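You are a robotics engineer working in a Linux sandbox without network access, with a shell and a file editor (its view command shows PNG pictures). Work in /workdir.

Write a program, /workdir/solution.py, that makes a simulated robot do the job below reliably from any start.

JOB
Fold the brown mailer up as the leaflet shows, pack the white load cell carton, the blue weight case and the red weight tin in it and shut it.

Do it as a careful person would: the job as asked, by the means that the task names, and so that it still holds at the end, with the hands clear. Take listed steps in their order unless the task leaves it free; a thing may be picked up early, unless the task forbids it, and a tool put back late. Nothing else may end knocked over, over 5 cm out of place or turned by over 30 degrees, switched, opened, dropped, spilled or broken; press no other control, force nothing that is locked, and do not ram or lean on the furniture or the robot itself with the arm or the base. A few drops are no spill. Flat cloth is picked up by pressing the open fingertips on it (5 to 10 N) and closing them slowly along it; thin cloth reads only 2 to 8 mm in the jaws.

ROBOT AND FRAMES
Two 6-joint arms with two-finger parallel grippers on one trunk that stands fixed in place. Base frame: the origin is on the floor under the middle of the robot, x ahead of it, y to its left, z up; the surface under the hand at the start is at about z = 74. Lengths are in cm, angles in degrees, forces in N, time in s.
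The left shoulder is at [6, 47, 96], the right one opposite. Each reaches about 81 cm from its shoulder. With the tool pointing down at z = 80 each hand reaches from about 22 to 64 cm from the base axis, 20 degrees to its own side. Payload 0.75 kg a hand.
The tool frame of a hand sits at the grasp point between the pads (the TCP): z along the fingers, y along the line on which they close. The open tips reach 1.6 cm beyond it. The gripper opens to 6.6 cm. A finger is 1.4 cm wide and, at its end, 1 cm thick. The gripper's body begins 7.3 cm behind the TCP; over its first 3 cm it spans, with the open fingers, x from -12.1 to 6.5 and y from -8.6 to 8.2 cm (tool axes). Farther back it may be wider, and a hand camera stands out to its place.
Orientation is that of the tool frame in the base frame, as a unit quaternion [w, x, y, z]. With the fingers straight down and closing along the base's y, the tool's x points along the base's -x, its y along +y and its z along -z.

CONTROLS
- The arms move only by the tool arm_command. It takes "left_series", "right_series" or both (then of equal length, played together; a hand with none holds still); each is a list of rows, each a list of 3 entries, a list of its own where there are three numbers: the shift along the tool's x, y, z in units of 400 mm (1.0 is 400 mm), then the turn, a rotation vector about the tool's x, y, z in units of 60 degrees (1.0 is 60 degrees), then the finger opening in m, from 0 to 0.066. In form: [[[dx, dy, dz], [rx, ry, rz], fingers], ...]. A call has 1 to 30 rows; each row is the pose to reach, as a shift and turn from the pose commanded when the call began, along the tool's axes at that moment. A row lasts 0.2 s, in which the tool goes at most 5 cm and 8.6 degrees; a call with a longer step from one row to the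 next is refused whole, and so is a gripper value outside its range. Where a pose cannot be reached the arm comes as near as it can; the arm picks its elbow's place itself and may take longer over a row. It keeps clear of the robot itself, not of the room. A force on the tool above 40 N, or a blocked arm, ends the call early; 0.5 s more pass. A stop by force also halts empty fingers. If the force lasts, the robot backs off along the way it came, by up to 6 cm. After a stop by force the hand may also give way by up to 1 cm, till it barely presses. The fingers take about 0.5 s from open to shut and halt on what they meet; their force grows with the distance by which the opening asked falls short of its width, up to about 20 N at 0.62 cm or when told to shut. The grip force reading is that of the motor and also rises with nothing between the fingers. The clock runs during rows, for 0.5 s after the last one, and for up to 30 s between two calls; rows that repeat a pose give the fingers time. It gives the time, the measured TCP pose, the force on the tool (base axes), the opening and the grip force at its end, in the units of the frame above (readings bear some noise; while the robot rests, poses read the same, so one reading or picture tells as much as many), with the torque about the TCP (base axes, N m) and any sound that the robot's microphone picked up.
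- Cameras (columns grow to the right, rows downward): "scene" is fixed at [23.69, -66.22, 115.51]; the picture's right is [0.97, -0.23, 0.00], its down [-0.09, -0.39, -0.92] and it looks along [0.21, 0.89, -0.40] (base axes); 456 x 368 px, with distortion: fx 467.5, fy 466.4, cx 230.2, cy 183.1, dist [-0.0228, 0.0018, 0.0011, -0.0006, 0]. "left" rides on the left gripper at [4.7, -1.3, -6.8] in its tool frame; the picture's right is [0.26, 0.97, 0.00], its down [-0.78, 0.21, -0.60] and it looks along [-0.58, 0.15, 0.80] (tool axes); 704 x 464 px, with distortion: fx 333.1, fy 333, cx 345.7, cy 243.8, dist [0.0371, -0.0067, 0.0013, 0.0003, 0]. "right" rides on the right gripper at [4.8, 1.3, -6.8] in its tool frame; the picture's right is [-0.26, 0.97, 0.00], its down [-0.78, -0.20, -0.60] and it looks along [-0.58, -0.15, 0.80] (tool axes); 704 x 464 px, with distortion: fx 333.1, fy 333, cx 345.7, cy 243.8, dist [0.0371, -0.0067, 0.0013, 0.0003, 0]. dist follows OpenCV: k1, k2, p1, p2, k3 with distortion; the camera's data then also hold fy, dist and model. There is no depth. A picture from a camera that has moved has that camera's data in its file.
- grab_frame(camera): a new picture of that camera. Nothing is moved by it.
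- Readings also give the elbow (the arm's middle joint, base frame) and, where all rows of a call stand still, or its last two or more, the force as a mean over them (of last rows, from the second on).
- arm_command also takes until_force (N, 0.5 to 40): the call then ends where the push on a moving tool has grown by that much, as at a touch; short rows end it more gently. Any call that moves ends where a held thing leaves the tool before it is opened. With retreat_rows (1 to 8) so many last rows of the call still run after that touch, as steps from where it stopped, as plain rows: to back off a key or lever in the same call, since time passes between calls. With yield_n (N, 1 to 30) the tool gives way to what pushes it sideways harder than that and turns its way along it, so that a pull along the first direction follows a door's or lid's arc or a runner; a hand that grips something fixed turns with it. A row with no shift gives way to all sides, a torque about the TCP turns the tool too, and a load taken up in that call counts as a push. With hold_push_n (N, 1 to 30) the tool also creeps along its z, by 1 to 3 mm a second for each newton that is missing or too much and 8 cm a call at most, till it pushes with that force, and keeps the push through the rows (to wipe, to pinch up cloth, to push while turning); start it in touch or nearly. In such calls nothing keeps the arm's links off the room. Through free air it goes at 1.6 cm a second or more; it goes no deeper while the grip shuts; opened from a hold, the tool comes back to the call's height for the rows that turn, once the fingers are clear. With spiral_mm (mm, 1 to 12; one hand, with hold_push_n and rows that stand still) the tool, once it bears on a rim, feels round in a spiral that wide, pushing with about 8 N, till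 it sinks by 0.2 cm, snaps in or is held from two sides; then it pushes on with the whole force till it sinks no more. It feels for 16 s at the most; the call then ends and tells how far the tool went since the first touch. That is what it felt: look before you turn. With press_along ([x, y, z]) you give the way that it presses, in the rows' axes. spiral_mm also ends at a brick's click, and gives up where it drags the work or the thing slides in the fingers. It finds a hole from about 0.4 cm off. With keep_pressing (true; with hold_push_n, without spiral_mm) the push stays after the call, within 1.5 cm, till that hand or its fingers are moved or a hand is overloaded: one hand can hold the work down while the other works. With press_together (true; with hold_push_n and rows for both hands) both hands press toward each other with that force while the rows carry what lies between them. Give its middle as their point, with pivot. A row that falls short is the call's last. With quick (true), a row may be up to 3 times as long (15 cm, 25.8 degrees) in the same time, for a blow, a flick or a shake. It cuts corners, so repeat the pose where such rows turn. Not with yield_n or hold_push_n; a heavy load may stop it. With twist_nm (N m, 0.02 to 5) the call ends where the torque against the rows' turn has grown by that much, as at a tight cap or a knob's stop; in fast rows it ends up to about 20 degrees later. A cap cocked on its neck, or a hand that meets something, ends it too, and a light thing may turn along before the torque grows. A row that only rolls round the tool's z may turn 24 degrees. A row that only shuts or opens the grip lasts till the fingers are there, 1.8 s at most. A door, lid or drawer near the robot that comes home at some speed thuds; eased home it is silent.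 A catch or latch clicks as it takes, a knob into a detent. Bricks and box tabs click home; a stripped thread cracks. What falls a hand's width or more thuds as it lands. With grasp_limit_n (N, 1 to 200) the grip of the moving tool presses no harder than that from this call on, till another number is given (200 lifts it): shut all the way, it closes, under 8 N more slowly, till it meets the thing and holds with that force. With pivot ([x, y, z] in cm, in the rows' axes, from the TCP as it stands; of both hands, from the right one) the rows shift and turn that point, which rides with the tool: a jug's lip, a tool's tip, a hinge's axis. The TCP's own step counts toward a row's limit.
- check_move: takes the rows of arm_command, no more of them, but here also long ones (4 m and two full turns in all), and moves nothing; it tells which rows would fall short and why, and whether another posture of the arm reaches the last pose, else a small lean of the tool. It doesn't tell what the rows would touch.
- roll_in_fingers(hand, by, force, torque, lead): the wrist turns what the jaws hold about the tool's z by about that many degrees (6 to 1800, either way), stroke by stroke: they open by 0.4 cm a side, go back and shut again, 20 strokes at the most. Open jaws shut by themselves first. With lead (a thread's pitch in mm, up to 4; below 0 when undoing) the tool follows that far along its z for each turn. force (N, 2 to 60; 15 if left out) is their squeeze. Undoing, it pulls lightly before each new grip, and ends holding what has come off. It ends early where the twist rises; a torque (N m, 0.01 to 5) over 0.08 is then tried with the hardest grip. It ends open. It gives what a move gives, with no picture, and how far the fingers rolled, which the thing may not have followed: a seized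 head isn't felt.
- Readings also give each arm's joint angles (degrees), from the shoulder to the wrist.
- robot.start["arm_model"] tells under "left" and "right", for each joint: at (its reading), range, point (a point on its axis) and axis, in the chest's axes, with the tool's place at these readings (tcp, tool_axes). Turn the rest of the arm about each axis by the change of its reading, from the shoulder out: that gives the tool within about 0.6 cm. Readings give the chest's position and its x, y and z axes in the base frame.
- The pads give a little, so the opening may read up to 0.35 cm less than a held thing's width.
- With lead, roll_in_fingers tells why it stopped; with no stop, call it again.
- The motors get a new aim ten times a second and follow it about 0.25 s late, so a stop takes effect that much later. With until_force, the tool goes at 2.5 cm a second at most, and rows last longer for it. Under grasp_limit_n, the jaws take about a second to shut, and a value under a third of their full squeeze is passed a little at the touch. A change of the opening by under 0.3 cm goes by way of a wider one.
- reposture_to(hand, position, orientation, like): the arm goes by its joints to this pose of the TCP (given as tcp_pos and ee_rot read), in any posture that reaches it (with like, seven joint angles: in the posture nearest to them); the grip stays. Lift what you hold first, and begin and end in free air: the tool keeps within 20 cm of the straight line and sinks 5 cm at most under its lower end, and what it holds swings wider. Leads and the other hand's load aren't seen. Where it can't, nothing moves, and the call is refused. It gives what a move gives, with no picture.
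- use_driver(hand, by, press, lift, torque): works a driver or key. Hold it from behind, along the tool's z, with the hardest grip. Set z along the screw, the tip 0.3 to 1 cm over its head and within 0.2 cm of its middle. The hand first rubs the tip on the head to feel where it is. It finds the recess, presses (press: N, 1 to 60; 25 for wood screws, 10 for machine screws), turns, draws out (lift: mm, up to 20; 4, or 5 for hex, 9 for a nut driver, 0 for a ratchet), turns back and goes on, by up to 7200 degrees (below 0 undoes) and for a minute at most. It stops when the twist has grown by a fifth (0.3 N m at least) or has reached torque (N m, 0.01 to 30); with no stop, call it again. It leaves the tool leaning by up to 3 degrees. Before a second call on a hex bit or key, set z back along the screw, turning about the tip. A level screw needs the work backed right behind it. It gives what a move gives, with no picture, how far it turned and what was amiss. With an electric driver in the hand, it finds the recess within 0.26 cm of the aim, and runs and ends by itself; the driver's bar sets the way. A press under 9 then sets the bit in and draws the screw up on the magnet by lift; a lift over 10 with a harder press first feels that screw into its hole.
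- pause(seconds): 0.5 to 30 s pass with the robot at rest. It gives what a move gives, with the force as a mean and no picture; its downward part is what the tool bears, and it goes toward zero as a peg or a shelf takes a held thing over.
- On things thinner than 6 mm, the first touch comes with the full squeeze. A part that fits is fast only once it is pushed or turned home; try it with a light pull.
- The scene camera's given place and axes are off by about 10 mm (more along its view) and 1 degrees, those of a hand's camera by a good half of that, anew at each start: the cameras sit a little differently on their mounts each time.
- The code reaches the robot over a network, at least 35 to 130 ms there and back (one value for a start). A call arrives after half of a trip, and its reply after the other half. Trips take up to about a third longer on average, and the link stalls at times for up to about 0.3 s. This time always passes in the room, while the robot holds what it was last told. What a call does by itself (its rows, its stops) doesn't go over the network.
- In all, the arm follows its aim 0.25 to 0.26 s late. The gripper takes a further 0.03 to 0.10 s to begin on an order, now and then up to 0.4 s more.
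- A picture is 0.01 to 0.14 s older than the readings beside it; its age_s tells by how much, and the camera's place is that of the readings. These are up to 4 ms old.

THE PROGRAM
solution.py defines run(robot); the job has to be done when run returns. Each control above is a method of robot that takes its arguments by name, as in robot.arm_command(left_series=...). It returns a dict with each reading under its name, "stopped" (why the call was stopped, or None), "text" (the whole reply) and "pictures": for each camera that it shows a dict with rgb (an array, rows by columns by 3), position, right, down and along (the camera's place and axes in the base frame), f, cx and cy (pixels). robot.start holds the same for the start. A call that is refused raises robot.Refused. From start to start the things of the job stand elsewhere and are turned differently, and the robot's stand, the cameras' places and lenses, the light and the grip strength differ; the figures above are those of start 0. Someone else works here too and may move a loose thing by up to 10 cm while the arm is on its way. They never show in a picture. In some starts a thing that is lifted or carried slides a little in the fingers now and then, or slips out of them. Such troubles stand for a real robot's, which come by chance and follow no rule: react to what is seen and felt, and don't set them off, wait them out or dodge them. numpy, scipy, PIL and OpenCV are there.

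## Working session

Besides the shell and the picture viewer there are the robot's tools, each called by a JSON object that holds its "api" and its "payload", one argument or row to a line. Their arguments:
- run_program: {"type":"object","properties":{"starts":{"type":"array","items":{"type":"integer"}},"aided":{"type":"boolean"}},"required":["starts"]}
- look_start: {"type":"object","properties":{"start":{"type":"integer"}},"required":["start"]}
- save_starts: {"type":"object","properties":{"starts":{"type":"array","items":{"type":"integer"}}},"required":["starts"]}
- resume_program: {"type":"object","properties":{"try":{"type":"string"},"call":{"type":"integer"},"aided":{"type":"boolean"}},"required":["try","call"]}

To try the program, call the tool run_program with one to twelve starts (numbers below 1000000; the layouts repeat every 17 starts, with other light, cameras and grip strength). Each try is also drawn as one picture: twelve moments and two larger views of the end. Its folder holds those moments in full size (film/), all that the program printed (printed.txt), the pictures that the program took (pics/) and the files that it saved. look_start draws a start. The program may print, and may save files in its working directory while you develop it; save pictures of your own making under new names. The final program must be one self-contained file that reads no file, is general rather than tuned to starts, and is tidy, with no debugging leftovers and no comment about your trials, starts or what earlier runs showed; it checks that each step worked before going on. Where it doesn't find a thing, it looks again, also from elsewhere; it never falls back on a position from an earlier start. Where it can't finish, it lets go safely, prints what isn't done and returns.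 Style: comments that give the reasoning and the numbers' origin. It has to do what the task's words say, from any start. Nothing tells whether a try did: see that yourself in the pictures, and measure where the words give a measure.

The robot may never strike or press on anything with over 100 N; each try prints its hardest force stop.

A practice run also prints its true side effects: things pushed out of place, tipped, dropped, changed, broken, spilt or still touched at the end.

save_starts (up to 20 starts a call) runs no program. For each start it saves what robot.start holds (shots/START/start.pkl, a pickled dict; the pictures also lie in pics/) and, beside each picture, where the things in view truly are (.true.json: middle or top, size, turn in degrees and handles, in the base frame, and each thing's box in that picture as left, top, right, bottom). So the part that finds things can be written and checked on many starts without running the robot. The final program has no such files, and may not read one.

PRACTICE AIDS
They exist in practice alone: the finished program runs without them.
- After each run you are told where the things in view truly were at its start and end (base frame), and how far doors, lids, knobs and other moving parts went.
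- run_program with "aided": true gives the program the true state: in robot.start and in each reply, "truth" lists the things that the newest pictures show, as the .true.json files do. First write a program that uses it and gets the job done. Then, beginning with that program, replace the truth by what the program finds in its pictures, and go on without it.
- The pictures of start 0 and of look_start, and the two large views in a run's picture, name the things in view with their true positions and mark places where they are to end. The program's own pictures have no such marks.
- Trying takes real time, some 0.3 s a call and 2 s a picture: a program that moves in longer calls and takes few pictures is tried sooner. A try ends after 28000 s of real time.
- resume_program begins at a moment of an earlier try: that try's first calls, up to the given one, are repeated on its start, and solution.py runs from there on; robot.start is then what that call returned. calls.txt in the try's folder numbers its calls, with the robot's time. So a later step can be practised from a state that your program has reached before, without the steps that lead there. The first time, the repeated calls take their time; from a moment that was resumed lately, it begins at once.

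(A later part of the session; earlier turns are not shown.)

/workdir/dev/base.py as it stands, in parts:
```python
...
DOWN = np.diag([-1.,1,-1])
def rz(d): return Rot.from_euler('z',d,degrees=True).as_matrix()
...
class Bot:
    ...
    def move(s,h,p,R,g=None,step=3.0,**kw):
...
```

```bash
cd /workdir; ls -R runs; cat runs/002_start0/calls.txt; grep -v "^{'name" runs/002_start0/printed.txt | head -120
```

```text
runs:
002_start0

runs/002_start0:
calls.txt
film
film.png
pics
printed.txt
solution.py

runs/002_start0/film:
00_0s.png
01_0s.png
02_7s.png
03_7s.png
04_7s.png
05_7s.png
06_13s.png
07_13s.png
08_13s.png
09_13s.png
10_13s.png
11_13s.png

runs/002_start0/pics:
000_left.json
000_left.png
000_right.json
000_right.png
000_scene.json
000_scene.png
003_left.json
003_left.png
005_left.json
005_left.png
008_left.json
008_left.png
010_left.json
010_left.png
012_left.json
012_left.png
016_left.json
016_left.png
1 1.8 s arm_command
2 3.4 s arm_command
3 3.5 s grab_frame
4 4.8 s arm_command
5 4.9 s grab_frame
6 7.1 s arm_command
7 7.3 s grab_frame
8 8.9 s arm_command
9 9.0 s grab_frame
10 10.5 s arm_command
11 10.6 s grab_frame
12 12.0 s arm_command
13 12.8 s arm_command
14 12.9 s grab_frame
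dict_keys(['stopped', 'text', 'time_s', 'left_tcp_pos', 'left_ee_rot', 'left_force', 'left_ft_torque', 'left_gripper_width', 'left_gripper_force', 'left_joint angles', 'left_elbow', 'right_tcp_pos', 'right_ee_rot', 'right_force', 'right_ft_torque', 'right_gripper_width', 'right_gripper_force', 'right_joint angles', 'right_elbow', 'chest position', 'chest axes', 'truth', 'pictures', 'arm_model'])
time_s: 1.8
left_tcp_pos: [31.73, 15.57, 102.08]
left_ee_rot: [-0.005, 0.002, 1.0, 0.006]
left_force: [-0.5, -0.1, -1.2]
left_ft_torque: [-0.09, -0.02, -0.03]
left_gripper_width: 6.59
left_gripper_force: 0.1
left_joint angles: [50.7, 9.9, 0.0, 84.7, 0.0, 86.3, 50.5]
left_elbow: [12.92, 38.49, 124.38]
right_tcp_pos: [30.15, -24.67, 105.05]
right_ee_rot: [0.002, -0.001, 1.0, 0.003]
right_force: [3.2, 4.4, 2.0]
right_ft_torque: [0.18, -0.16, -0.05]
right_gripper_width: 6.61
right_gripper_force: 0.0
right_joint angles: [42.7, -6.0, 0.0, 98.7, 0.1, 86.9, 42.5]
right_elbow: [8.49, -45.18, 126.52]
right joints allow a turn about the tool's z of: [130.0, -210.0]
chest position: [-0.01, -0.01, 96.02]
chest axes: [[1.0, 0.0, 0.0], [0.0, 1.0, 0.0], [0.0, 0.0, 1.0]]
dict_keys(['stopped', 'text', 'time_s', 'left_tcp_pos', 'left_ee_rot', 'left_force', 'left_ft_torque', 'left_gripper_width', 'left_gripper_force', 'left_joint angles', 'left_elbow', 'right_tcp_pos', 'right_ee_rot', 'right_force', 'right_ft_torque', 'right_gripper_width', 'right_gripper_force', 'right_joint angles', 'right_elbow', "right joints allow a turn about the tool's z of", 'chest position', 'chest axes', 'truth', 'pictures']) dict_keys([])
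time_s: 3.4
left_tcp_pos: [44.84, 19.7, 99.46]
left_ee_rot: [0.292, -0.001, 0.957, 0.0]
left_force: [4.1, -3.8, 1.3]
left_ft_torque: [0.0, 0.08, 0.05]
left_gripper_width: 6.59
left_gripper_force: 0.1
left_joint angles: [44.6, 8.3, 0.0, 98.7, -30.0, 51.5, 59.2]
left_elbow: [13.31, 39.51, 124.89]
right_tcp_pos: [30.08, -24.73, 105.01]
right_ee_rot: [0.001, -0.001, 1.0, 0.002]
right_force: [5.0, 3.7, 1.8]
right_ft_torque: [0.12, -0.11, 0.0]
right_gripper_width: 6.61
right_gripper_force: 0.1
right_joint angles: [42.7, -6.0, 0.0, 98.9, 0.1, 87.0, 42.5]
right_elbow: [7.91, -44.96, 126.49]
left joints allow a turn about the tool's z of: [230.0, -110.0]
chest position: [-0.01, -0.01, 96.02]
chest axes: [[1.0, 0.0, 0.0], [0.0, 1.0, 0.0], [0.0, 0.0, 1.0]]
time_s: 4.8
left_tcp_pos: [51.82, 22.07, 95.96]
left_ee_rot: [0.215, -0.001, 0.977, -0.001]
left_force: [-5.5, 4.1, -1.9]
left_ft_torque: [-0.02, -0.14, -0.06]
left_gripper_width: 6.59
left_gripper_force: 0.1
left_joint angles: [33.6, 20.4, 0.0, 84.9, -16.5, 54.8, 40.9]
left_elbow: [19.39, 38.24, 122.22]
right_tcp_pos: [30.06, -24.75, 105.0]
right_ee_rot: [0.001, -0.001, 1.0, 0.002]
right_force: [4.6, 3.2, 0.5]
right_ft_torque: [0.15, -0.09, -0.03]
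right_gripper_width: 6.61
right_gripper_force: 0.1
right_joint angles: [42.7, -6.1, 0.0, 98.9, 0.1, 87.0, 42.5]
right_elbow: [7.91, -44.96, 126.49]
left joints allow a turn about the tool's z of: [210.0, -130.0]
chest position: [-0.01, -0.01, 96.02]
chest axes: [[1.0, 0.0, 0.0], [0.0, 1.0, 0.0], [0.0, 0.0, 1.0]]
dict_keys(['stopped', 'text', 'taken', 'truth', 'pictures']) taken
time_s: 7.1
left_tcp_pos: [35.21, 18.19, 105.19]
left_ee_rot: [-0.298, -0.002, 0.955, -0.001]
left_force: [-6.7, 5.8, -2.7]
left_ft_torque: [-0.01, -0.1, 0.03]
left_gripper_width: 6.59
left_gripper_force: 0.0
left_joint angles: [35.3, 29.1, 0.0, 56.5, 22.9, 121.5, 43.0]
left_elbow: [22.09, 35.52, 119.27]
right_tcp_pos: [30.04, -24.78, 104.99]
right_ee_rot: [0.001, -0.001, 1.0, 0.002]
right_force: [4.3, 2.6, 0.9]
right_ft_torque: [0.08, -0.12, -0.02]
right_gripper_width: 6.61
right_gripper_force: 0.2
right_joint angles: [42.7, -6.1, 0.0, 99.0, 0.1, 87.0, 42.5]
right_elbow: [7.91, -44.96, 126.49]
left joints allow a turn about the tool's z of: [210.0, -130.0]
chest position: [-0.01, -0.01, 96.02]
chest axes: [[1.0, 0.0, 0.0], [0.0, 1.0, 0.0], [0.0, 0.0, 1.0]]
taken
```

```bash
cd /workdir; python3 -c "
import cv2,numpy as np
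p='runs/002_start0/pics/'
im=cv2.imread(p+'005_left.png')[::-1,::-1]
cv2.imwrite('pics/a.png',cv2.resize(im,None,fx=2.5,fy=2.5,interpolation=cv2.INTER_CUBIC))
ims=[cv2.imread(p+n+'_left.png')[::-1,::-1] for n in ['003','008','010','012','016','005']]
cv2.imwrite('pics/m.png',np.vstack([np.hstack(ims[i*2:i*2+2]) for i in range(3)]))
"
```

```text
(no output)
```

View /workdir/pics/m.png

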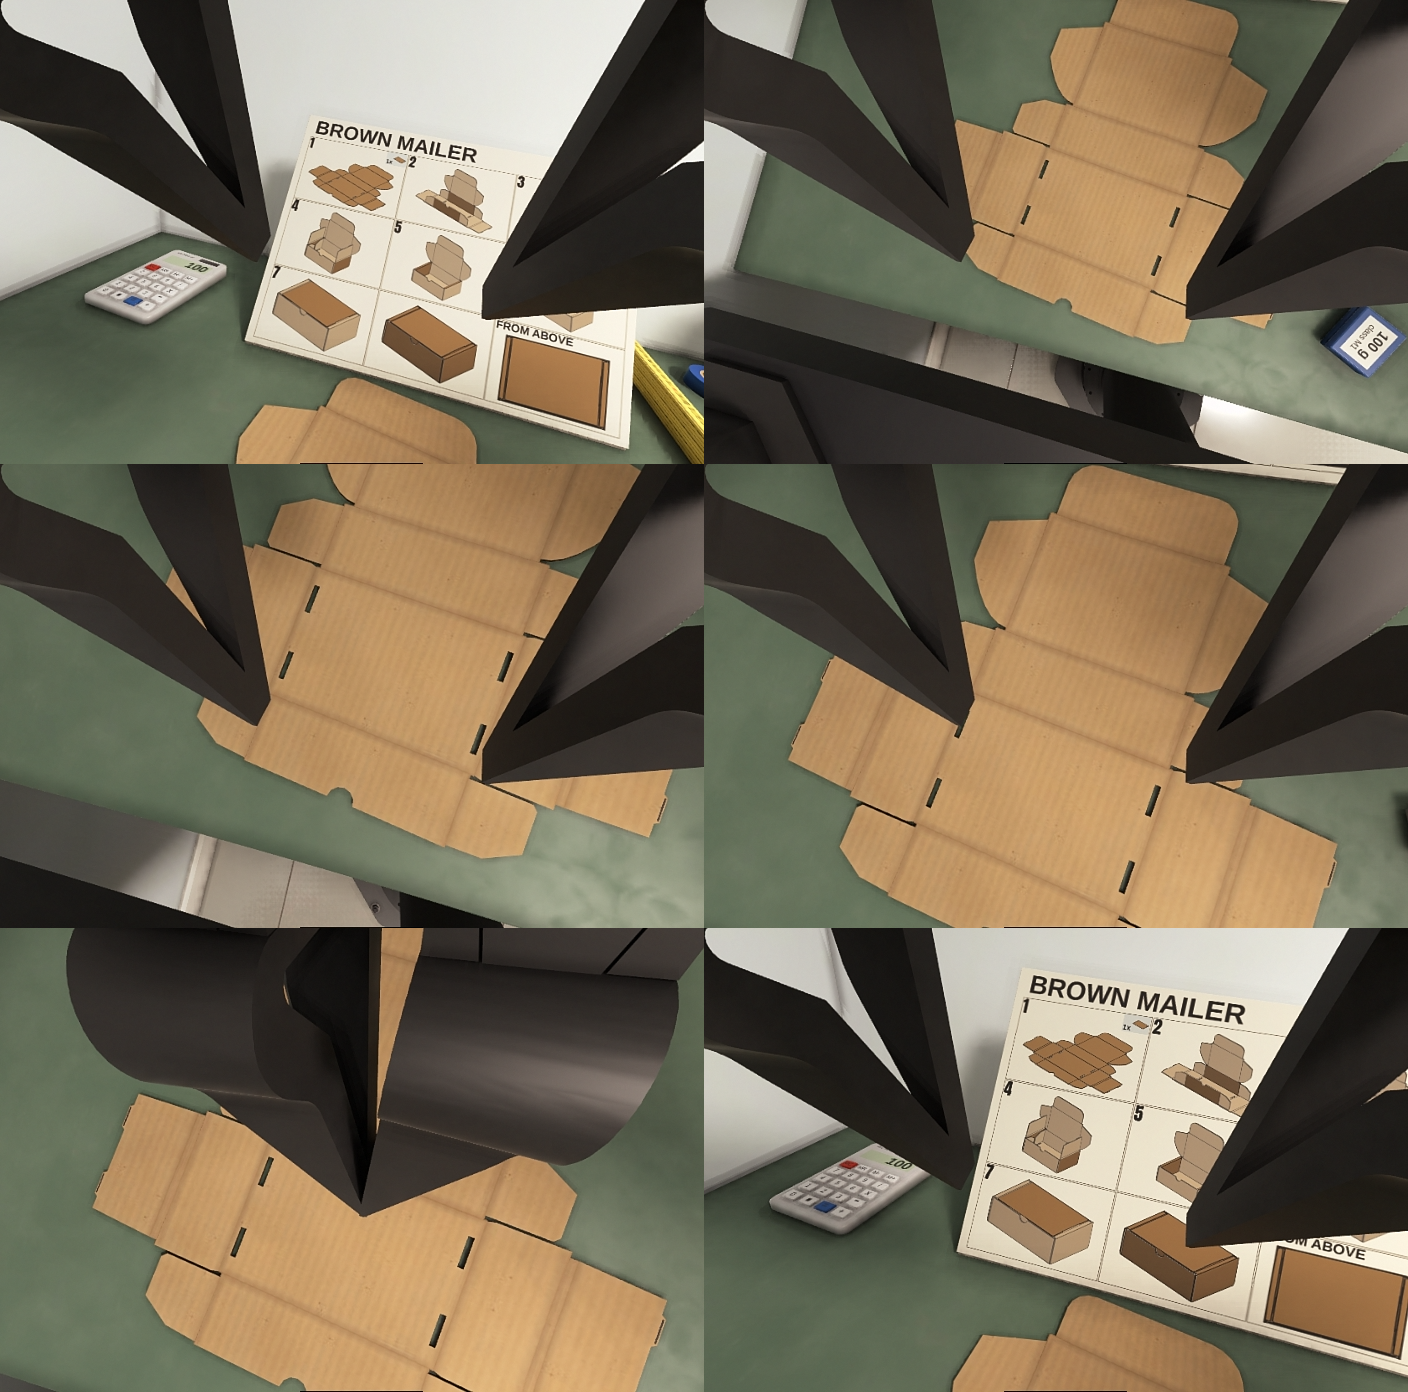

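View /workdir/pics/a.png

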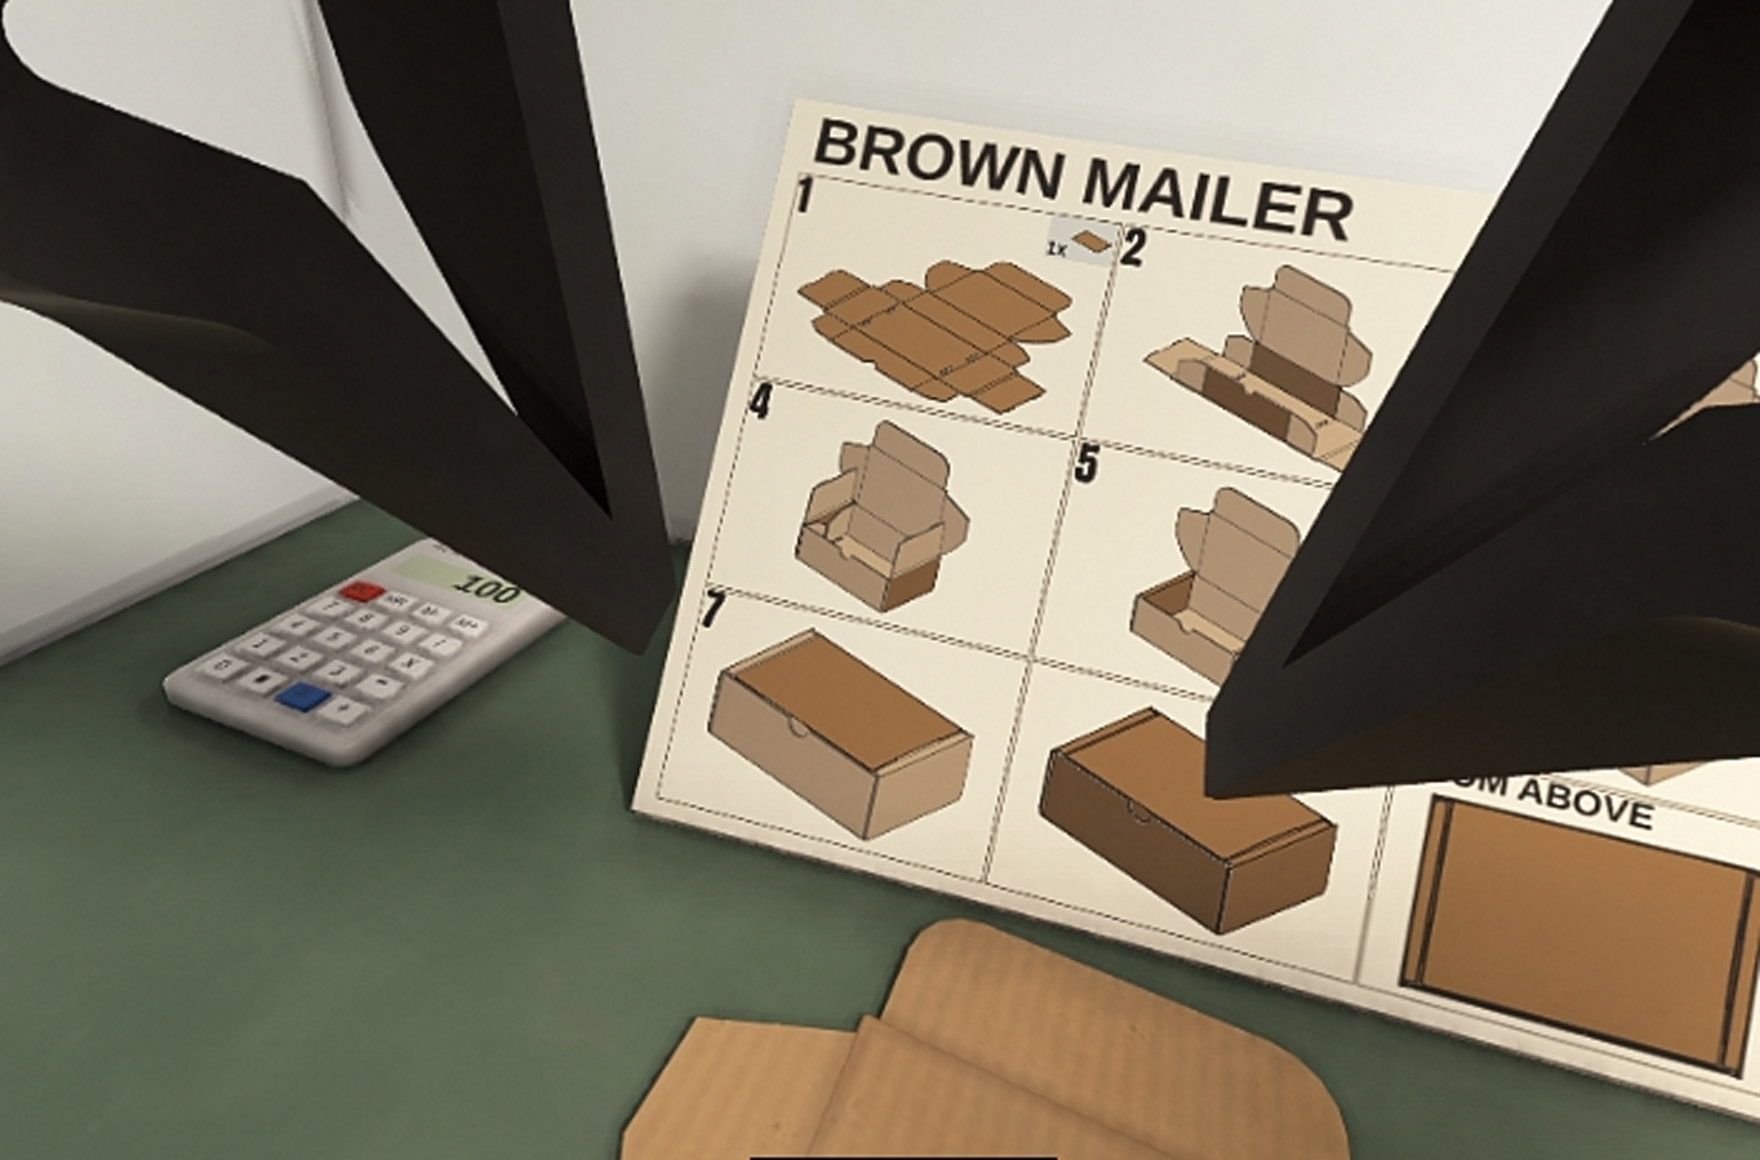

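```bash
cd /workdir; python3 -c "import mujoco" ; pip list 2>/dev/null | head -30; which gcc g++ cc; python3 - <<'EOF'
import json,glob,numpy as np,collections
acc=collections.defaultdict(lambda: collections.defaultdict(list))
for s in range(17):
    d={}
    for c in ['scene','left','right']:
        for t in json.load(open(f'shots/{s}/pics/000_{c}.true.json'))['things']: d[t['name']]=t
    m=d['brown mailer']; c=np.array(m['centre']); th=np.radians(m['yaw']+90)
    R=np.array([[np.cos(th),-np.sin(th),0],[np.sin(th),np.cos(th),0],[0,0,1]])
    for n,t in d.items():
        if n.startswith('brown mailer '):
            for k in ['centre','pivot','top']:
                if k in t: acc[n][k].append(R.T@(np.array(t[k])-c))
            if 'handles' in t: acc[n]['h'].append(R.T@(np.array(t['handles'][0])-c))
            if 'axis' in t: acc[n]['axis'].append(R.T@(np.array(t['axis'])))
for n,a in acc.items():
    print(n[13:].ljust(18),len(list(a.values())[0]),*[f"{k}={np.mean(v,0).round(2)[:2]}" for k,v in a.items()])
EOF
grep "^{'name" runs/002_start0/printed.txt | grep -i "lid\|tuck"
```

```text
inside             17 top=[0.4 0. ]
front wall         15 centre=[-8.53  0.  ] pivot=[-5.66 -0.02] axis=[0. 1.]
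right inner wall   13 centre=[ -0.   -18.19] pivot=[-1.00e-02 -1.53e+01] h=[ 2.000e-02 -2.024e+01] axis=[-1.  0.]
right front ear    12 centre=[ -8.4  -10.99] pivot=[-8.62 -8.5 ] h=[ -8.01 -12.94] axis=[-1. -0.]
right outer wall   11 centre=[ 1.000e-02 -1.176e+01] pivot=[-0.01 -8.83] axis=[-1. -0.]
right wall top     12 centre=[  0.03 -14.99] pivot=[  0.   -14.64] axis=[-1.  0.]
left front ear     10 centre=[-8.42 10.98] pivot=[-8.64  8.49] h=[-8.02 12.96] axis=[ 1. -0.]
back wall          16 centre=[8.57 0.  ] pivot=[5.64 0.01] axis=[ 0. -1.]
right back ear     14 centre=[  8.41 -10.99] pivot=[ 8.61 -8.5 ] h=[  7.99 -12.96] axis=[-1.  0.]
left outer wall    13 centre=[1.000e-02 1.176e+01] pivot=[0.01 8.81] axis=[ 1. -0.]
left back ear      9 centre=[ 8.42 10.97] pivot=[8.63 8.48] h=[ 8.03 12.93] axis=[ 1. -0.]
left wall top      5 centre=[ 0. 15.] pivot=[-1.000e-02  1.465e+01] axis=[ 1. -0.]
lid                5 centre=[16.92 -0.04] pivot=[11.42 -0.03] axis=[-0. -1.]
left lid wing      4 centre=[17.06  9.82] pivot=[16.79  7.63] h=[18.21 11.76] axis=[ 1. -0.]
left inner wall    4 centre=[-1.000e-02  1.815e+01] pivot=[-0.02 15.31] h=[-1.000e-02  2.023e+01] axis=[ 1. -0.]
right lid wing     2 centre=[17.   -9.85] pivot=[16.72 -7.73] h=[ 18.13 -11.84] axis=[-1.  0.]
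tuck flap          1 centre=[24.87 -0.23] pivot=[22.31 -0.21] h=[26.71 -0.18] axis=[-0.01 -1.  ]which: no gcc in (/usr/local/sbin:/usr/local/bin:/usr/sbin:/usr/bin:/sbin:/bin)
which: no g++ in (/usr/local/sbin:/usr/local/bin:/usr/sbin:/usr/bin:/sbin:/bin)
which: no cc in (/usr/local/sbin:/usr/local/bin:/usr/sbin:/usr/bin:/sbin:/bin)
```

View /workdir/runs/002_start0/film.png

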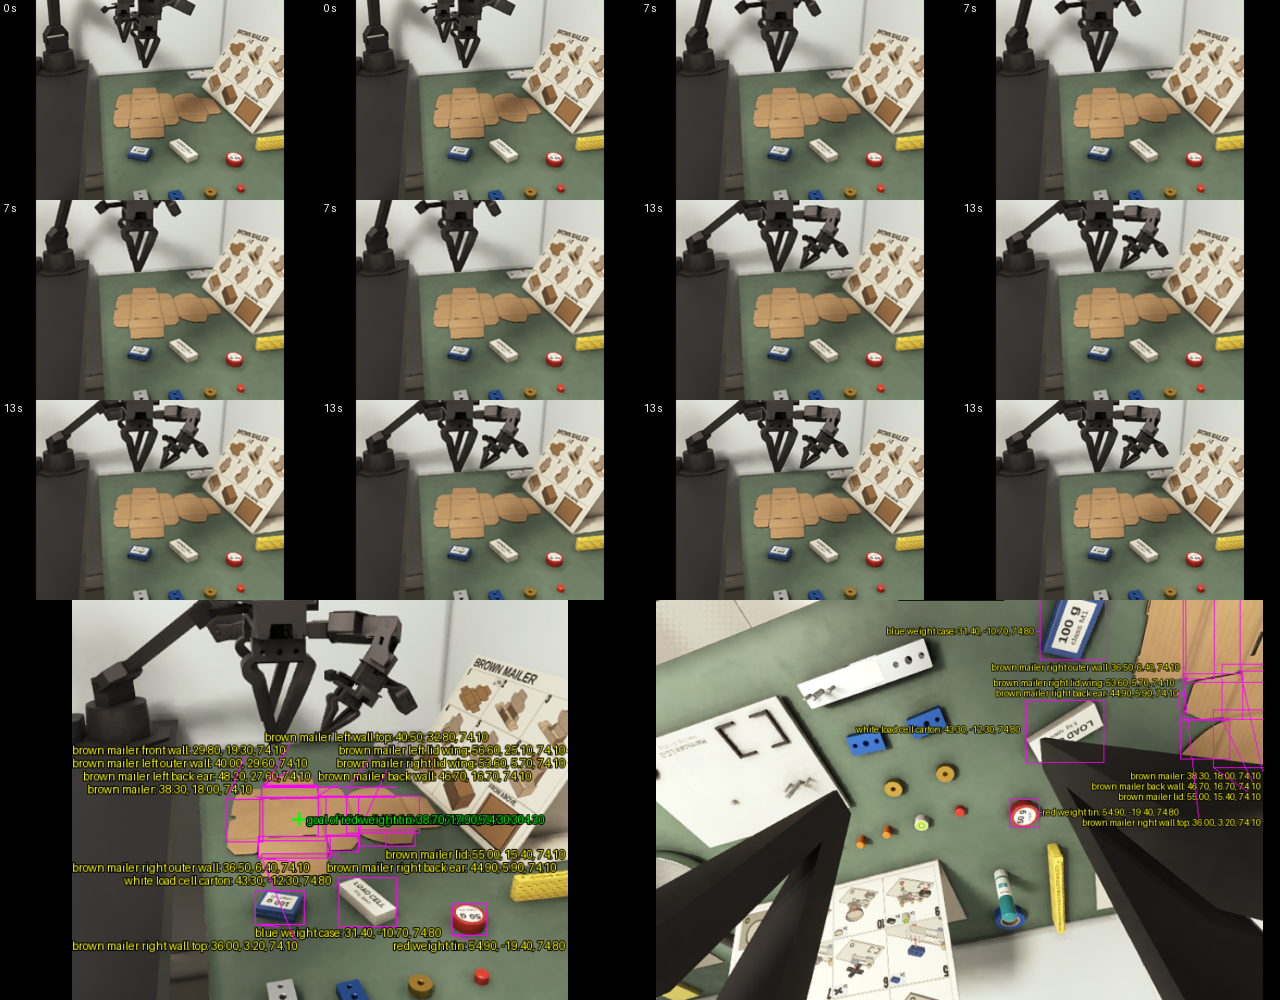

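```bash
cd /workdir; cat dev/base.py > solution.py; cat >> solution.py <<'EOF'
import pickle
CAM={'left':np.array([[0.26,0.97,0],[-0.78,0.21,-0.6],[-0.58,0.15,0.8]]).T,'right':np.array([[-0.26,0.97,0],[-0.78,-0.2,-0.6],[-0.58,-0.15,0.8]]).T}
CP={'left':np.array([4.7,-1.3,-6.8]),'right':np.array([4.8,1.3,-6.8])}
def campose(h,pos,along,down):
    a=np.array(along,float);a/=np.linalg.norm(a);d=np.array(down,float);d-=a*(a@d);d/=np.linalg.norm(d)
    W=np.c_[np.cross(d,a),d,a]
    R=Rot.from_matrix(W@CAM[h].T).as_matrix()
    return np.array(pos)-R@CP[h],R
def run(robot):
    b=Bot(robot); log=[]
    def shot(c):
        r=robot.grab_frame(camera=c); log.append((c,r['pictures'][c],{k:v for k,v in b.last.items() if k!='pictures'},r['truth']))
    b.move('right',[34,-25,100],DOWN)
    for pos,al in [([36,8,112],[0,0,-1]),([42,8,104],[0,0,-1]),([50,10,100],[0,0,-1]),([34,16,96],[0,0,-1]),([30,0,96],[0,0,-1]),([26,8,96],[0.2,0,-1])]:
        b.move('left',*campose('left',pos,al,[1,0,0])); shot('left')
    b.move('left',[36,25,105],DOWN)
    p,R=campose('left',[36,14,96],[0,-1,-0.05],[0,0,1]); print(p,R)
    b.move('left',p,R); print(b.last['text'])
    for a,g in [(0,6.6),(90,6.6),(90,0),(45,0),(0,0),(-45,0),(-90,0),(-90,3)]:
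        b.move('right',[36,-16,88],rz(a)@DOWN,g=g); b.move('right',[36,-16,88],rz(a)@DOWN,g=g); print(b.last['right_tcp_pos'],b.last['right_ee_rot'],b.last['right_gripper_width']); shot('left')
    for a,g in [(-90,3),(0,3)]:
        b.move('right',[36,-4,92],rz(a)@DOWN,g=g); b.move('right',[36,-4,92],rz(a)@DOWN,g=g); print(b.last['right_tcp_pos'],b.last['right_ee_rot'],b.last['right_gripper_width']); shot('left')
    pickle.dump(log,open('log.pkl','wb'))
EOF
```

```text
(no output)
```

{"api": "run_program", "payload": {
  "starts": [4],
  "aided": true
}}

```text
start 4: the program ran to its end; ended at 45 s after 45 calls; force stops 0; side effects: none; picture: runs/003_start4/film.png
truly, at the start (base frame, cm): brown mailer middle [34.8, 8.3, 74.1], turned -77.0 degrees; white load cell carton middle [52.6, -9.3, 74.8], turned 161.0 degrees; brown mailer inside top [35.2, 8.4, 74.3], turned -77.0 degrees; blue weight case middle [61.7, -8.8, 74.8], turned 97.0 degrees; red weight tin middle [54.4, -17.0, 74.8], turned -71.0 degrees; brown mailer left back ear middle [40.5, 20.9, 74.1], turned to 0.0 degrees (shut 90.0, open 0.0); brown mailer left outer wall middle [32.1, 19.8, 74.1], turned to -0.0 degrees (shut 90.0, open 0.0); brown mailer left wall top middle [31.4, 22.9, 74.1], turned to 0.0 degrees (shut 90.0, open 0.0); brown mailer back wall middle [43.1, 10.3, 74.1], turned to -0.0 degrees (shut 90.0, open 0.0); brown mailer left inner wall middle [30.6, 26.0, 74.1], turned to 0.0 degrees (shut 90.0, open 0.0); brown mailer left lid wing middle [49.1, 21.8, 74.1], turned to 0.0 degrees (shut 90.0, open 0.0); blue spacer middle [36.5, -29.0, 74.6], turned -86.0 degrees; brown mailer left front ear middle [24.1, 17.1, 74.1], turned to -0.0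 degrees (shut 90.0, open 0.0); thumb nut middle [44.0, -29.0, 74.7], turned 0.0 degrees; brown mailer lid middle [51.3, 12.2, 74.1], turned to -0.0 degrees (shut 90.0, open 0.0); brown mailer right inner wall middle [38.9, -9.4, 74.1], turned to 0.0 degrees (shut 90.0, open 0.0)
truly, at the end (base frame, cm): brown mailer middle [34.8, 8.3, 74.1], turned -77.0 degrees; white load cell carton middle [52.6, -9.3, 74.8], turned 161.0 degrees; brown mailer inside top [35.2, 8.4, 74.3], turned -77.0 degrees; blue weight case middle [61.7, -8.8, 74.8], turned 97.0 degrees; red weight tin middle [54.4, -17.0, 74.8], turned -71.0 degrees; brown mailer right outer wall middle [37.5, -3.1, 74.1], turned to -0.0 degrees (shut 90.0, open 0.0); brown mailer right wall top middle [38.2, -6.3, 74.1], turned to 0.0 degrees (shut 90.0, open 0.0); brown mailer right inner wall middle [38.9, -9.4, 74.1], turned to 0.0 degrees (shut 90.0, open 0.0); brown mailer right front ear middle [29.1, -4.3, 74.1], turned to -0.0 degrees (shut 90.0, open 0.0); brown mailer right back ear middle [45.5, -0.5, 74.1], turned to 0.0 degrees (shut 90.0, open 0.0); brown mailer front wall middle [26.5, 6.4, 74.1], turned to 0.0 degrees (shut 90.0, open 0.0); brown mailer back wall middle [43.1, 10.3, 74.1], turned to -0.0 degrees (shut 90.0, open 0.0); brown mailer right lid wing middle [53.6, 2.6, 74.1], turned to 0.0 degrees (shut 90.0, open 0.0); brown mailer lid middle [51.3, 12.2, 74.1], turned to -0.0 degrees (shut 90.0, open 0.0); brown mailer left outer wall middle [32.1, 19.8, 74.1], turned to -0.0 degrees (shut 90.0, open 0.0); brown mailer left front ear middle [24.1, 17.1, 74.1], turned to -0.0 degrees (shut 90.0, open 0.0)
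truly, parts that move: brown mailer left back ear turns from 90 (shut) to 0 (open) degrees: 0 at the start, 0 to 0 on the way, 0 at the end; brown mailer left outer wall turns from 90 (shut) to 0 (open) degrees: -0 at the start, -0 to -0 on the way, -0 at the end; brown mailer left wall top turns from 90 (shut) to 0 (open) degrees: 0 at the start, 0 to 0 on the way, 0 at the end; brown mailer back wall turns from 90 (shut) to 0 (open) degrees: -0 at the start, -0 to -0 on the way, -0 at the end; brown mailer left inner wall turns from 90 (shut) to 0 (open) degrees: 0 at the start, 0 to 0 on the way, 0 at the end; brown mailer left lid wing turns from 90 (shut) to 0 (open) degrees: 0 at the start, 0 to 0 on the way, 0 at the end; brown mailer left front ear turns from 90 (shut) to 0 (open) degrees: -0 at the start, -0 to -0 on the way, -0 at the end; brown mailer lid turns from 90 (shut) to 0 (open) degrees: -0 at the start, -0 to -0 on the way, -0 at the end
[36.06094525  5.65213159 95.42608481] [[ 0.25772696  0.96621486  0.0023798 ]
 [ 0.61607239 -0.162432   -0.77075979]
 [-0.74433301  0.2001117  -0.6371214 ]]
time_s: 16.5
left_tcp_pos: [24.67, 5.36, 101.86]
left_ee_rot: [0.372, 0.724, 0.545, -0.201]
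left_force: [-2.0, 3.5, -0.3]
left_ft_torque: [0.05, 0.03, -0.07]
left_gripper_width: 6.6
left_gripper_force: 0.0
left_joint angles: [58.2, -4.6, 0.0, 117.5, 43.5, 26.1, -80.5]
left_elbow: [8.12, 43.99, 126.51]
right_tcp_pos: [34.0, -24.86, 99.6]
right_ee_rot: [-0.003, 0.002, 1.0, -0.003]
right_force: [3.1, 1.8, 0.1]
right_ft_torque: [-0.07, 0.07, 0.02]
right_gripper_width: 6.55
right_gripper_force: 0.0
right_joint angles: [38.3, 1.1, 0.0, 101.1, 0.0, 78.3, 38.5]
right_elbow: [11.17, -42.76, 125.84]
left joints allow a turn about the tool's z of: [90.0, -250.0]
chest position: [-0.01, -0.02, 96.0]
chest axes: [[1.0, 0.0, 0.0], [0.0, 1.0, 0.0], [0.0, 0.0, 1.0]]
[35.77, -16.24, 88.2] [-0.001, 0.001, 1.0, -0.003] 6.55
[35.87, -16.12, 88.18] [-0.001, -0.705, 0.709, -0.001] 6.55
[35.9, -16.1, 88.17] [-0.001, -0.706, 0.708, -0.001] 0.01
[35.93, -15.98, 88.18] [0.0, -0.387, 0.922, 0.001] 0.01
[35.95, -16.01, 88.15] [0.0, 0.0, 1.0, 0.0] 0.01
[35.99, -16.03, 88.14] [0.0, 0.383, 0.924, 0.0] 0.01
[36.0, -16.02, 88.12] [0.0, 0.707, 0.707, 0.0] 0.01
[36.0, -16.02, 88.1] [0.001, 0.707, 0.707, 0.001] 3.01
[35.88, -4.07, 92.03] [0.001, 0.706, 0.708, 0.001] 3.01
[36.0, -4.09, 92.05] [0.002, 0.004, 1.0, -0.004] 3.01
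```

```bash
cd /workdir; ls runs/003_start4; python3 - <<'EOF'
import pickle,cv2,numpy as np
L=pickle.load(open('runs/003_start4/log.pkl','rb'))
for c,p,r,t in L[:7]:
    print(p['position'],p['along'],r['left_tcp_pos'],r['left_joint angles'],r['stopped'],[l for l in r['text'].split('\n') if not l.startswith(('left_','right_','chest','time','left joints'))])
ims=[cv2.resize(p['rgb'][::-1,::-1,::-1],None,fx=0.66,fy=0.66,interpolation=cv2.INTER_AREA) for c,p,r,t in L]
cv2.imwrite('pics/m.png',np.vstack([np.hstack(ims[i*4:i*4+4]) for i in range(4)]))
EOF
```

```text
calls.txt
film
film.png
log.pkl
pics
printed.txt
solution.py
[ 35.44   9.26 111.28] [ 0.1358 -0.0062 -0.9907] [36.53, 9.22, 103.15] [42.7, 45.9, 0.0, 28.5, 25.2, 123.5, 41.6] None ['left hand out of reach, approached as far as the arm can: row 5 (row 5: joint 5 at its end (1 is at the shoulder); short by 1.9 cm and 7.0 degrees)']
[ 37.89   9.26 108.3 ] [ 0.1454 -0.0163 -0.9892] [39.03, 9.13, 100.23] [40.9, 51.6, 0.0, 23.4, 24.7, 122.6, 40.0] None ['left hand out of reach, approached as far as the arm can: row 2 (row 2: joint 5 at its end (1 is at the shoulder); short by 1.3 cm and 0.0 degrees)']
[ 38.33   9.23 107.73] [ 0.1508 -0.0213 -0.9883] [39.57, 9.04, 99.65] [40.6, 53.0, 0.0, 21.7, 24.6, 122.5, 39.6] None ['left hand out of reach, approached as far as the arm can: row 1 (row 1: joint 5 at its end (1 is at the shoulder); short by 1.8 cm and 0.0 degrees)']
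[ 22.67  15.22 101.78] [ 0.1099  0.0309 -0.9934] [23.56, 15.43, 93.7] [48.8, 17.0, 0.0, 96.6, 22.4, 87.6, 31.8] None []
[ 19.22  -0.66 101.66] [ 0.1282  0.0153 -0.9916] [20.23, -0.48, 93.54] [63.1, 38.5, 0.0, 60.8, 26.3, 93.8, 49.7] None []
[ 15.25   6.87 100.88] [ 0.3024  0.04   -0.9523] [17.74, 7.11, 93.11] [65.5, 19.9, 0.0, 89.9, 17.4, 79.3, 48.9] None []
[ 24.23  13.47 102.56] [ 0.052  -0.9968 -0.0597] [24.74, 5.3, 101.92] [58.1, -4.5, 0.0, 117.4, 44.1, 26.1, -80.7] None ["right joints allow a turn about the tool's z of: [130.0, -220.0]"]
```

View /workdir/pics/m.png

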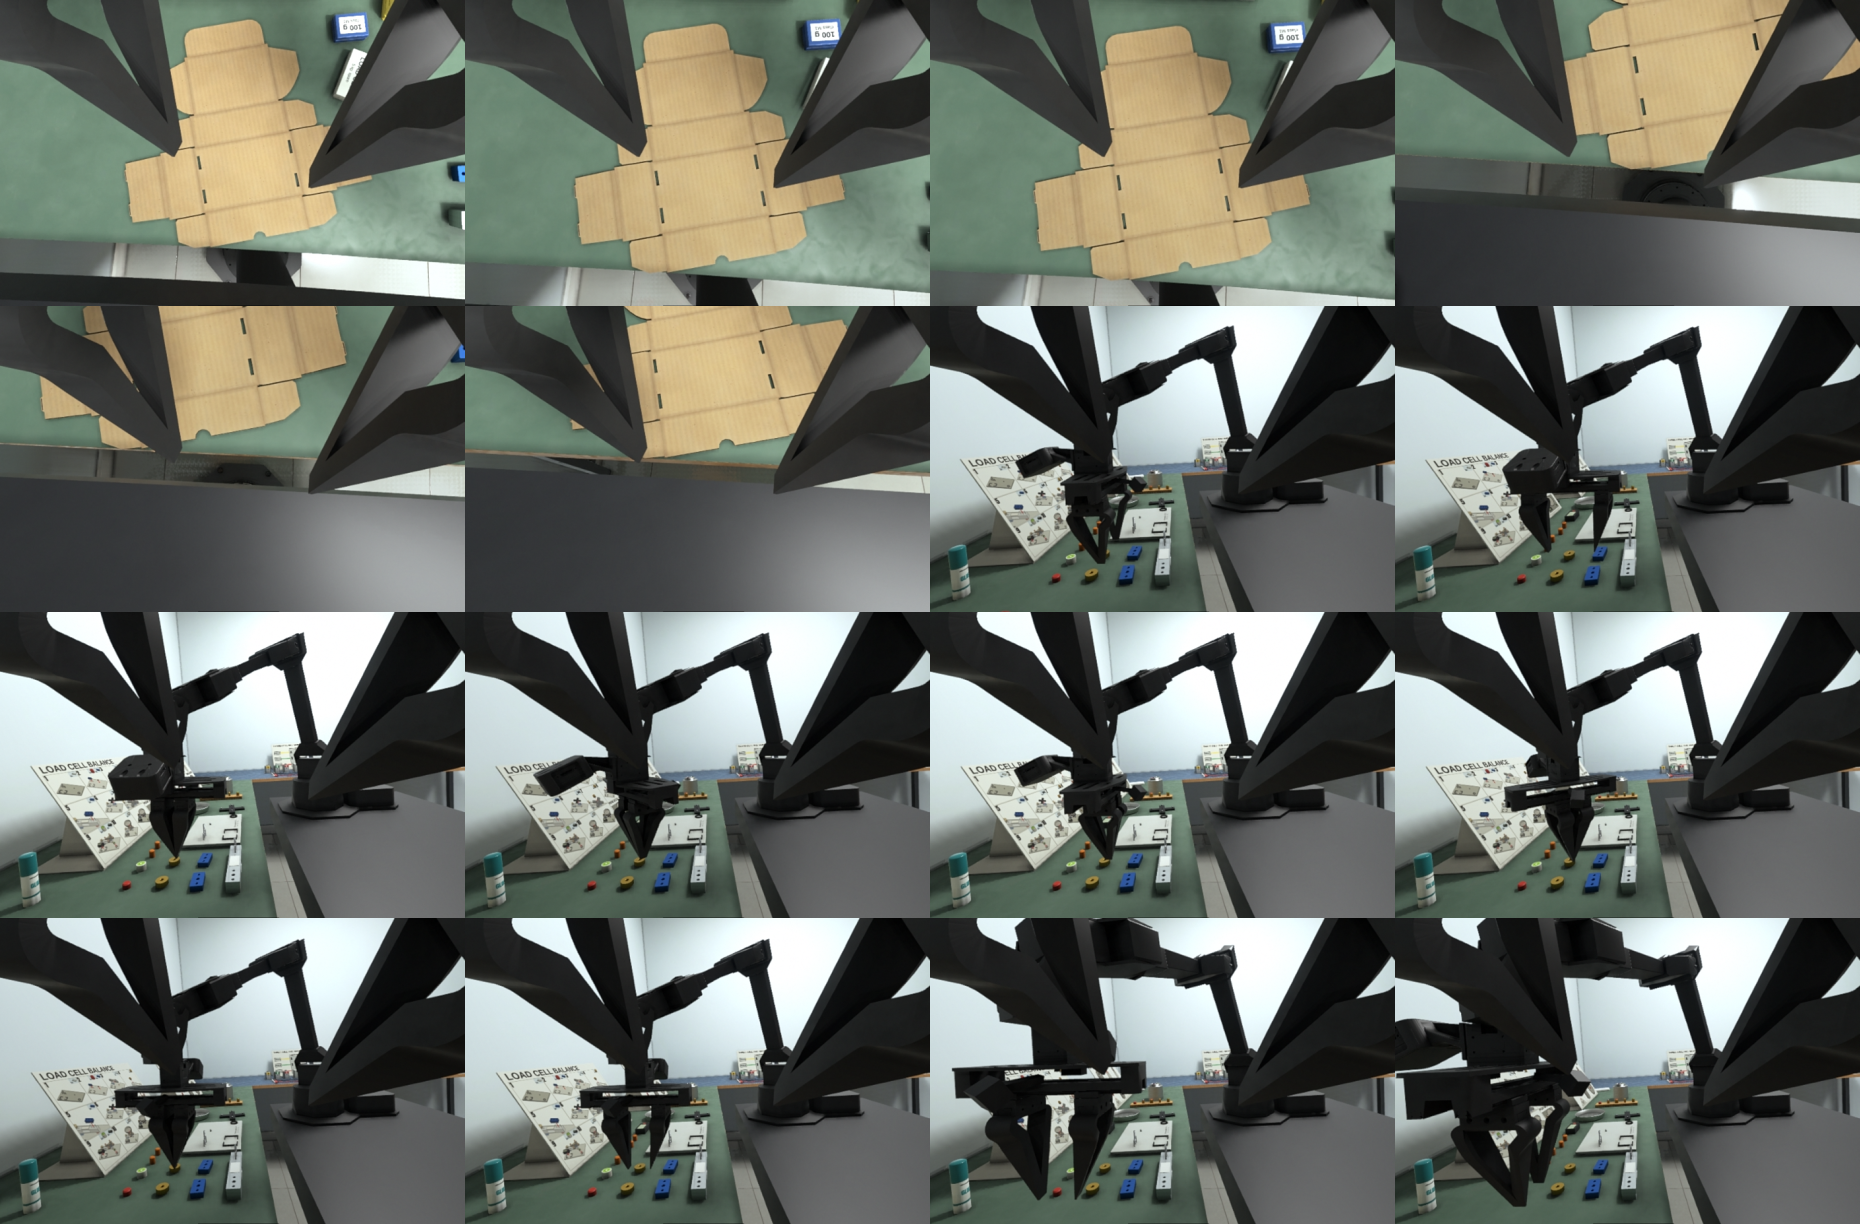

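```bash
cd /workdir; python3 - <<'EOF'
import pickle,cv2,numpy as np
L=pickle.load(open('runs/003_start4/log.pkl','rb'))
ims=[]
for i in (14,15):
    c,p,r,t=L[i]
    im=p['rgb'][::-1,::-1,::-1][150:464,0:340].astype(float)
    im=(255*(im/255)**0.55).astype(np.uint8)
    ims.append(cv2.resize(im,None,fx=2.7,fy=2.7,interpolation=cv2.INTER_CUBIC))
cv2.imwrite('pics/m.png',np.hstack(ims))
EOF
```

```text
(no output)
```

View /workdir/pics/m.png

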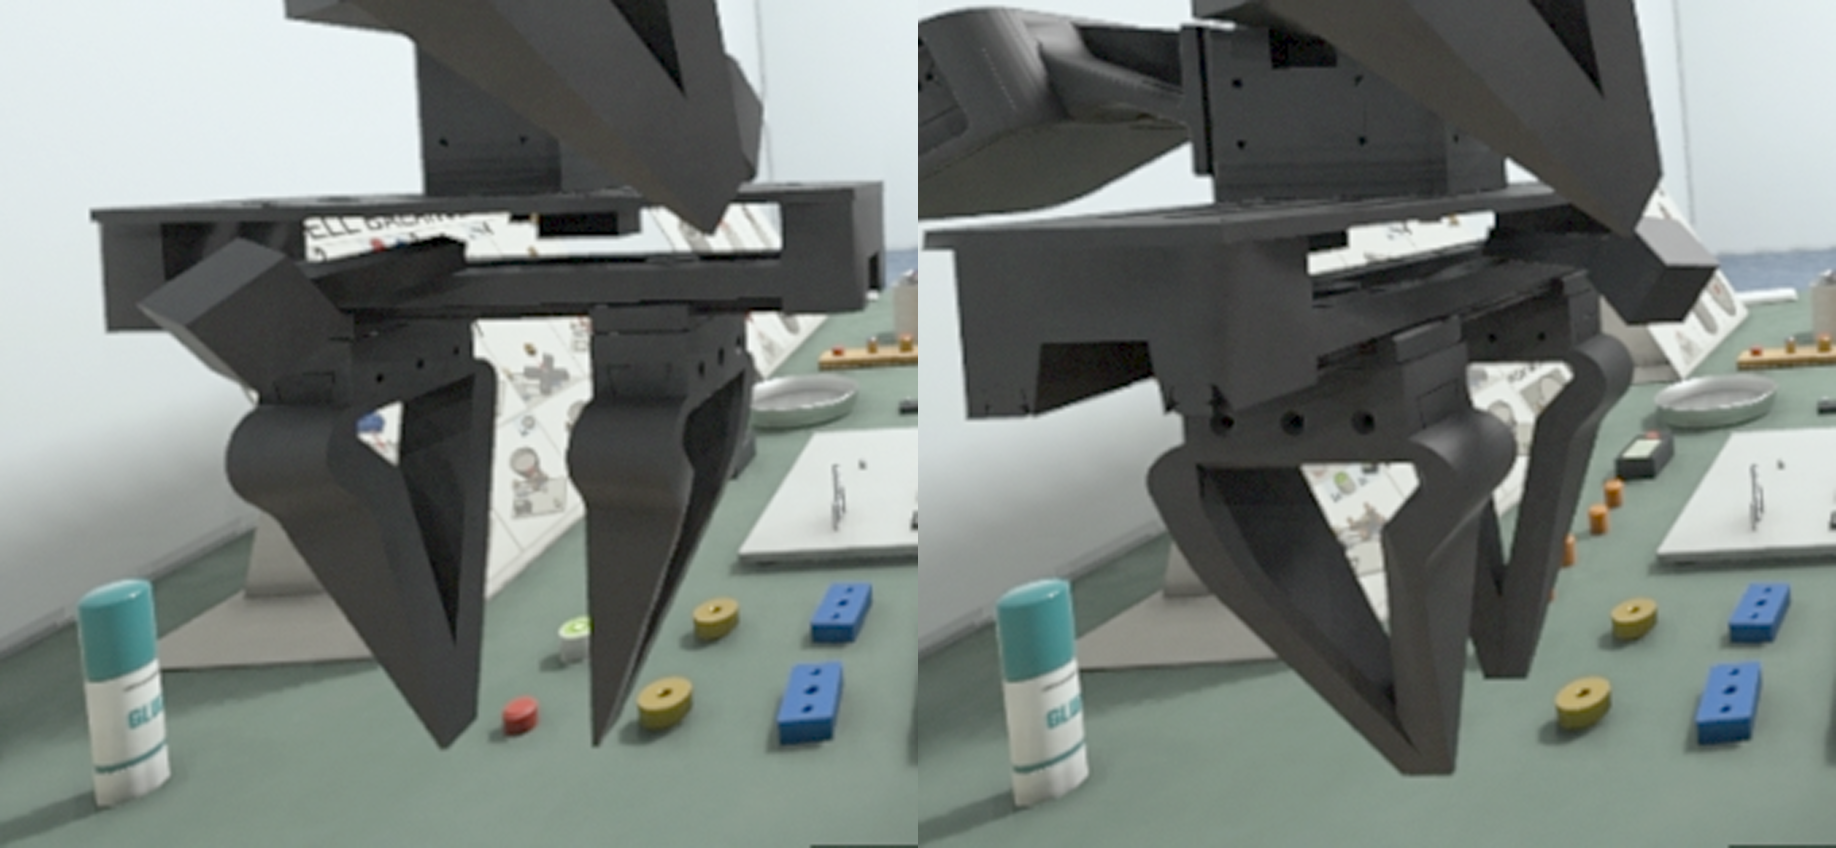

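```bash
cd /workdir; cat > dev/rect.py <<'EOF'
import pickle,cv2,numpy as np
from scipy.spatial.transform import Rotation as Rot
def camRT(p):
    R=np.c_[p['right'],p['down'],p['along']]
    return Rot.from_matrix(R).as_matrix(),np.array(p['position'],float)
def proj(p,P,R=None,T=None):
    if R is None: R,T=camRT(p)
    q=(np.asarray(P,float)-T)@R
    x=q[...,0]/q[...,2];y=q[...,1]/q[...,2]
    k1,k2,p1,p2,k3=p['dist'];r2=x*x+y*y;d=1+k1*r2+k2*r2*r2
    xd=x*d+2*p1*x*y+p2*(r2+2*x*x);yd=y*d+p1*(r2+2*y*y)+2*p2*x*y
    return np.stack([p['f']*xd+p['cx'],p['fy']*yd+p['cy']],-1)
def mframe(c,yaw):
    th=np.radians(yaw+90)
    return np.array([[np.cos(th),-np.sin(th),0],[np.sin(th),np.cos(th),0],[0,0,1]]),np.array([c[0],c[1],74.0])
def rectify(p,R,T,s=25,X=(-14,30),Y=(-23,23),z=0.3):
    xs=np.arange(X[1],X[0],-1/s);ys=np.arange(Y[1],Y[0],-1/s)
    P=np.stack([*np.meshgrid(xs,ys,indexing='ij'),np.full((len(xs),len(ys)),z)],-1)
    uv=proj(p,P,R,T).astype(np.float32)
    return cv2.remap(p['rgb'],uv[...,0],uv[...,1],cv2.INTER_CUBIC)
def grid(im,s=25,X=(-14,30),Y=(-23,23),d=2):
    im=np.ascontiguousarray(im)
    for x in range(int(np.ceil(X[0]/d))*d,int(X[1])+1,d):
        v=int(round((X[1]-x)*s));cv2.putText(im,str(x),(2,v+4),0,0.45,(255,255,0),1)
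        for y in range(int(np.ceil(Y[0]/d))*d,int(Y[1])+1,d): cv2.drawMarker(im,(int(round((Y[1]-y)*s)),v),(0,0,255),cv2.MARKER_CROSS,5,1)
    for y in range(int(np.ceil(Y[0]/d))*d,int(Y[1])+1,d): cv2.putText(im,str(y),(int((Y[1]-y)*s)-8,12),0,0.45,(255,255,0),1)
    return im
EOF
python3 - <<'EOF'
import sys; sys.path.insert(0,'dev')
from rect import *
L=pickle.load(open('runs/003_start4/log.pkl','rb'))
p=L[1][1]
Rm,Tm=mframe([34.8,8.3],-77)
R,T=camRT(p)
im=grid(rectify(p,Rm.T@R,Rm.T@(T-Tm)))
cv2.imwrite('pics/m.png',im[...,::-1])
EOF
```

```text
(no output)
```

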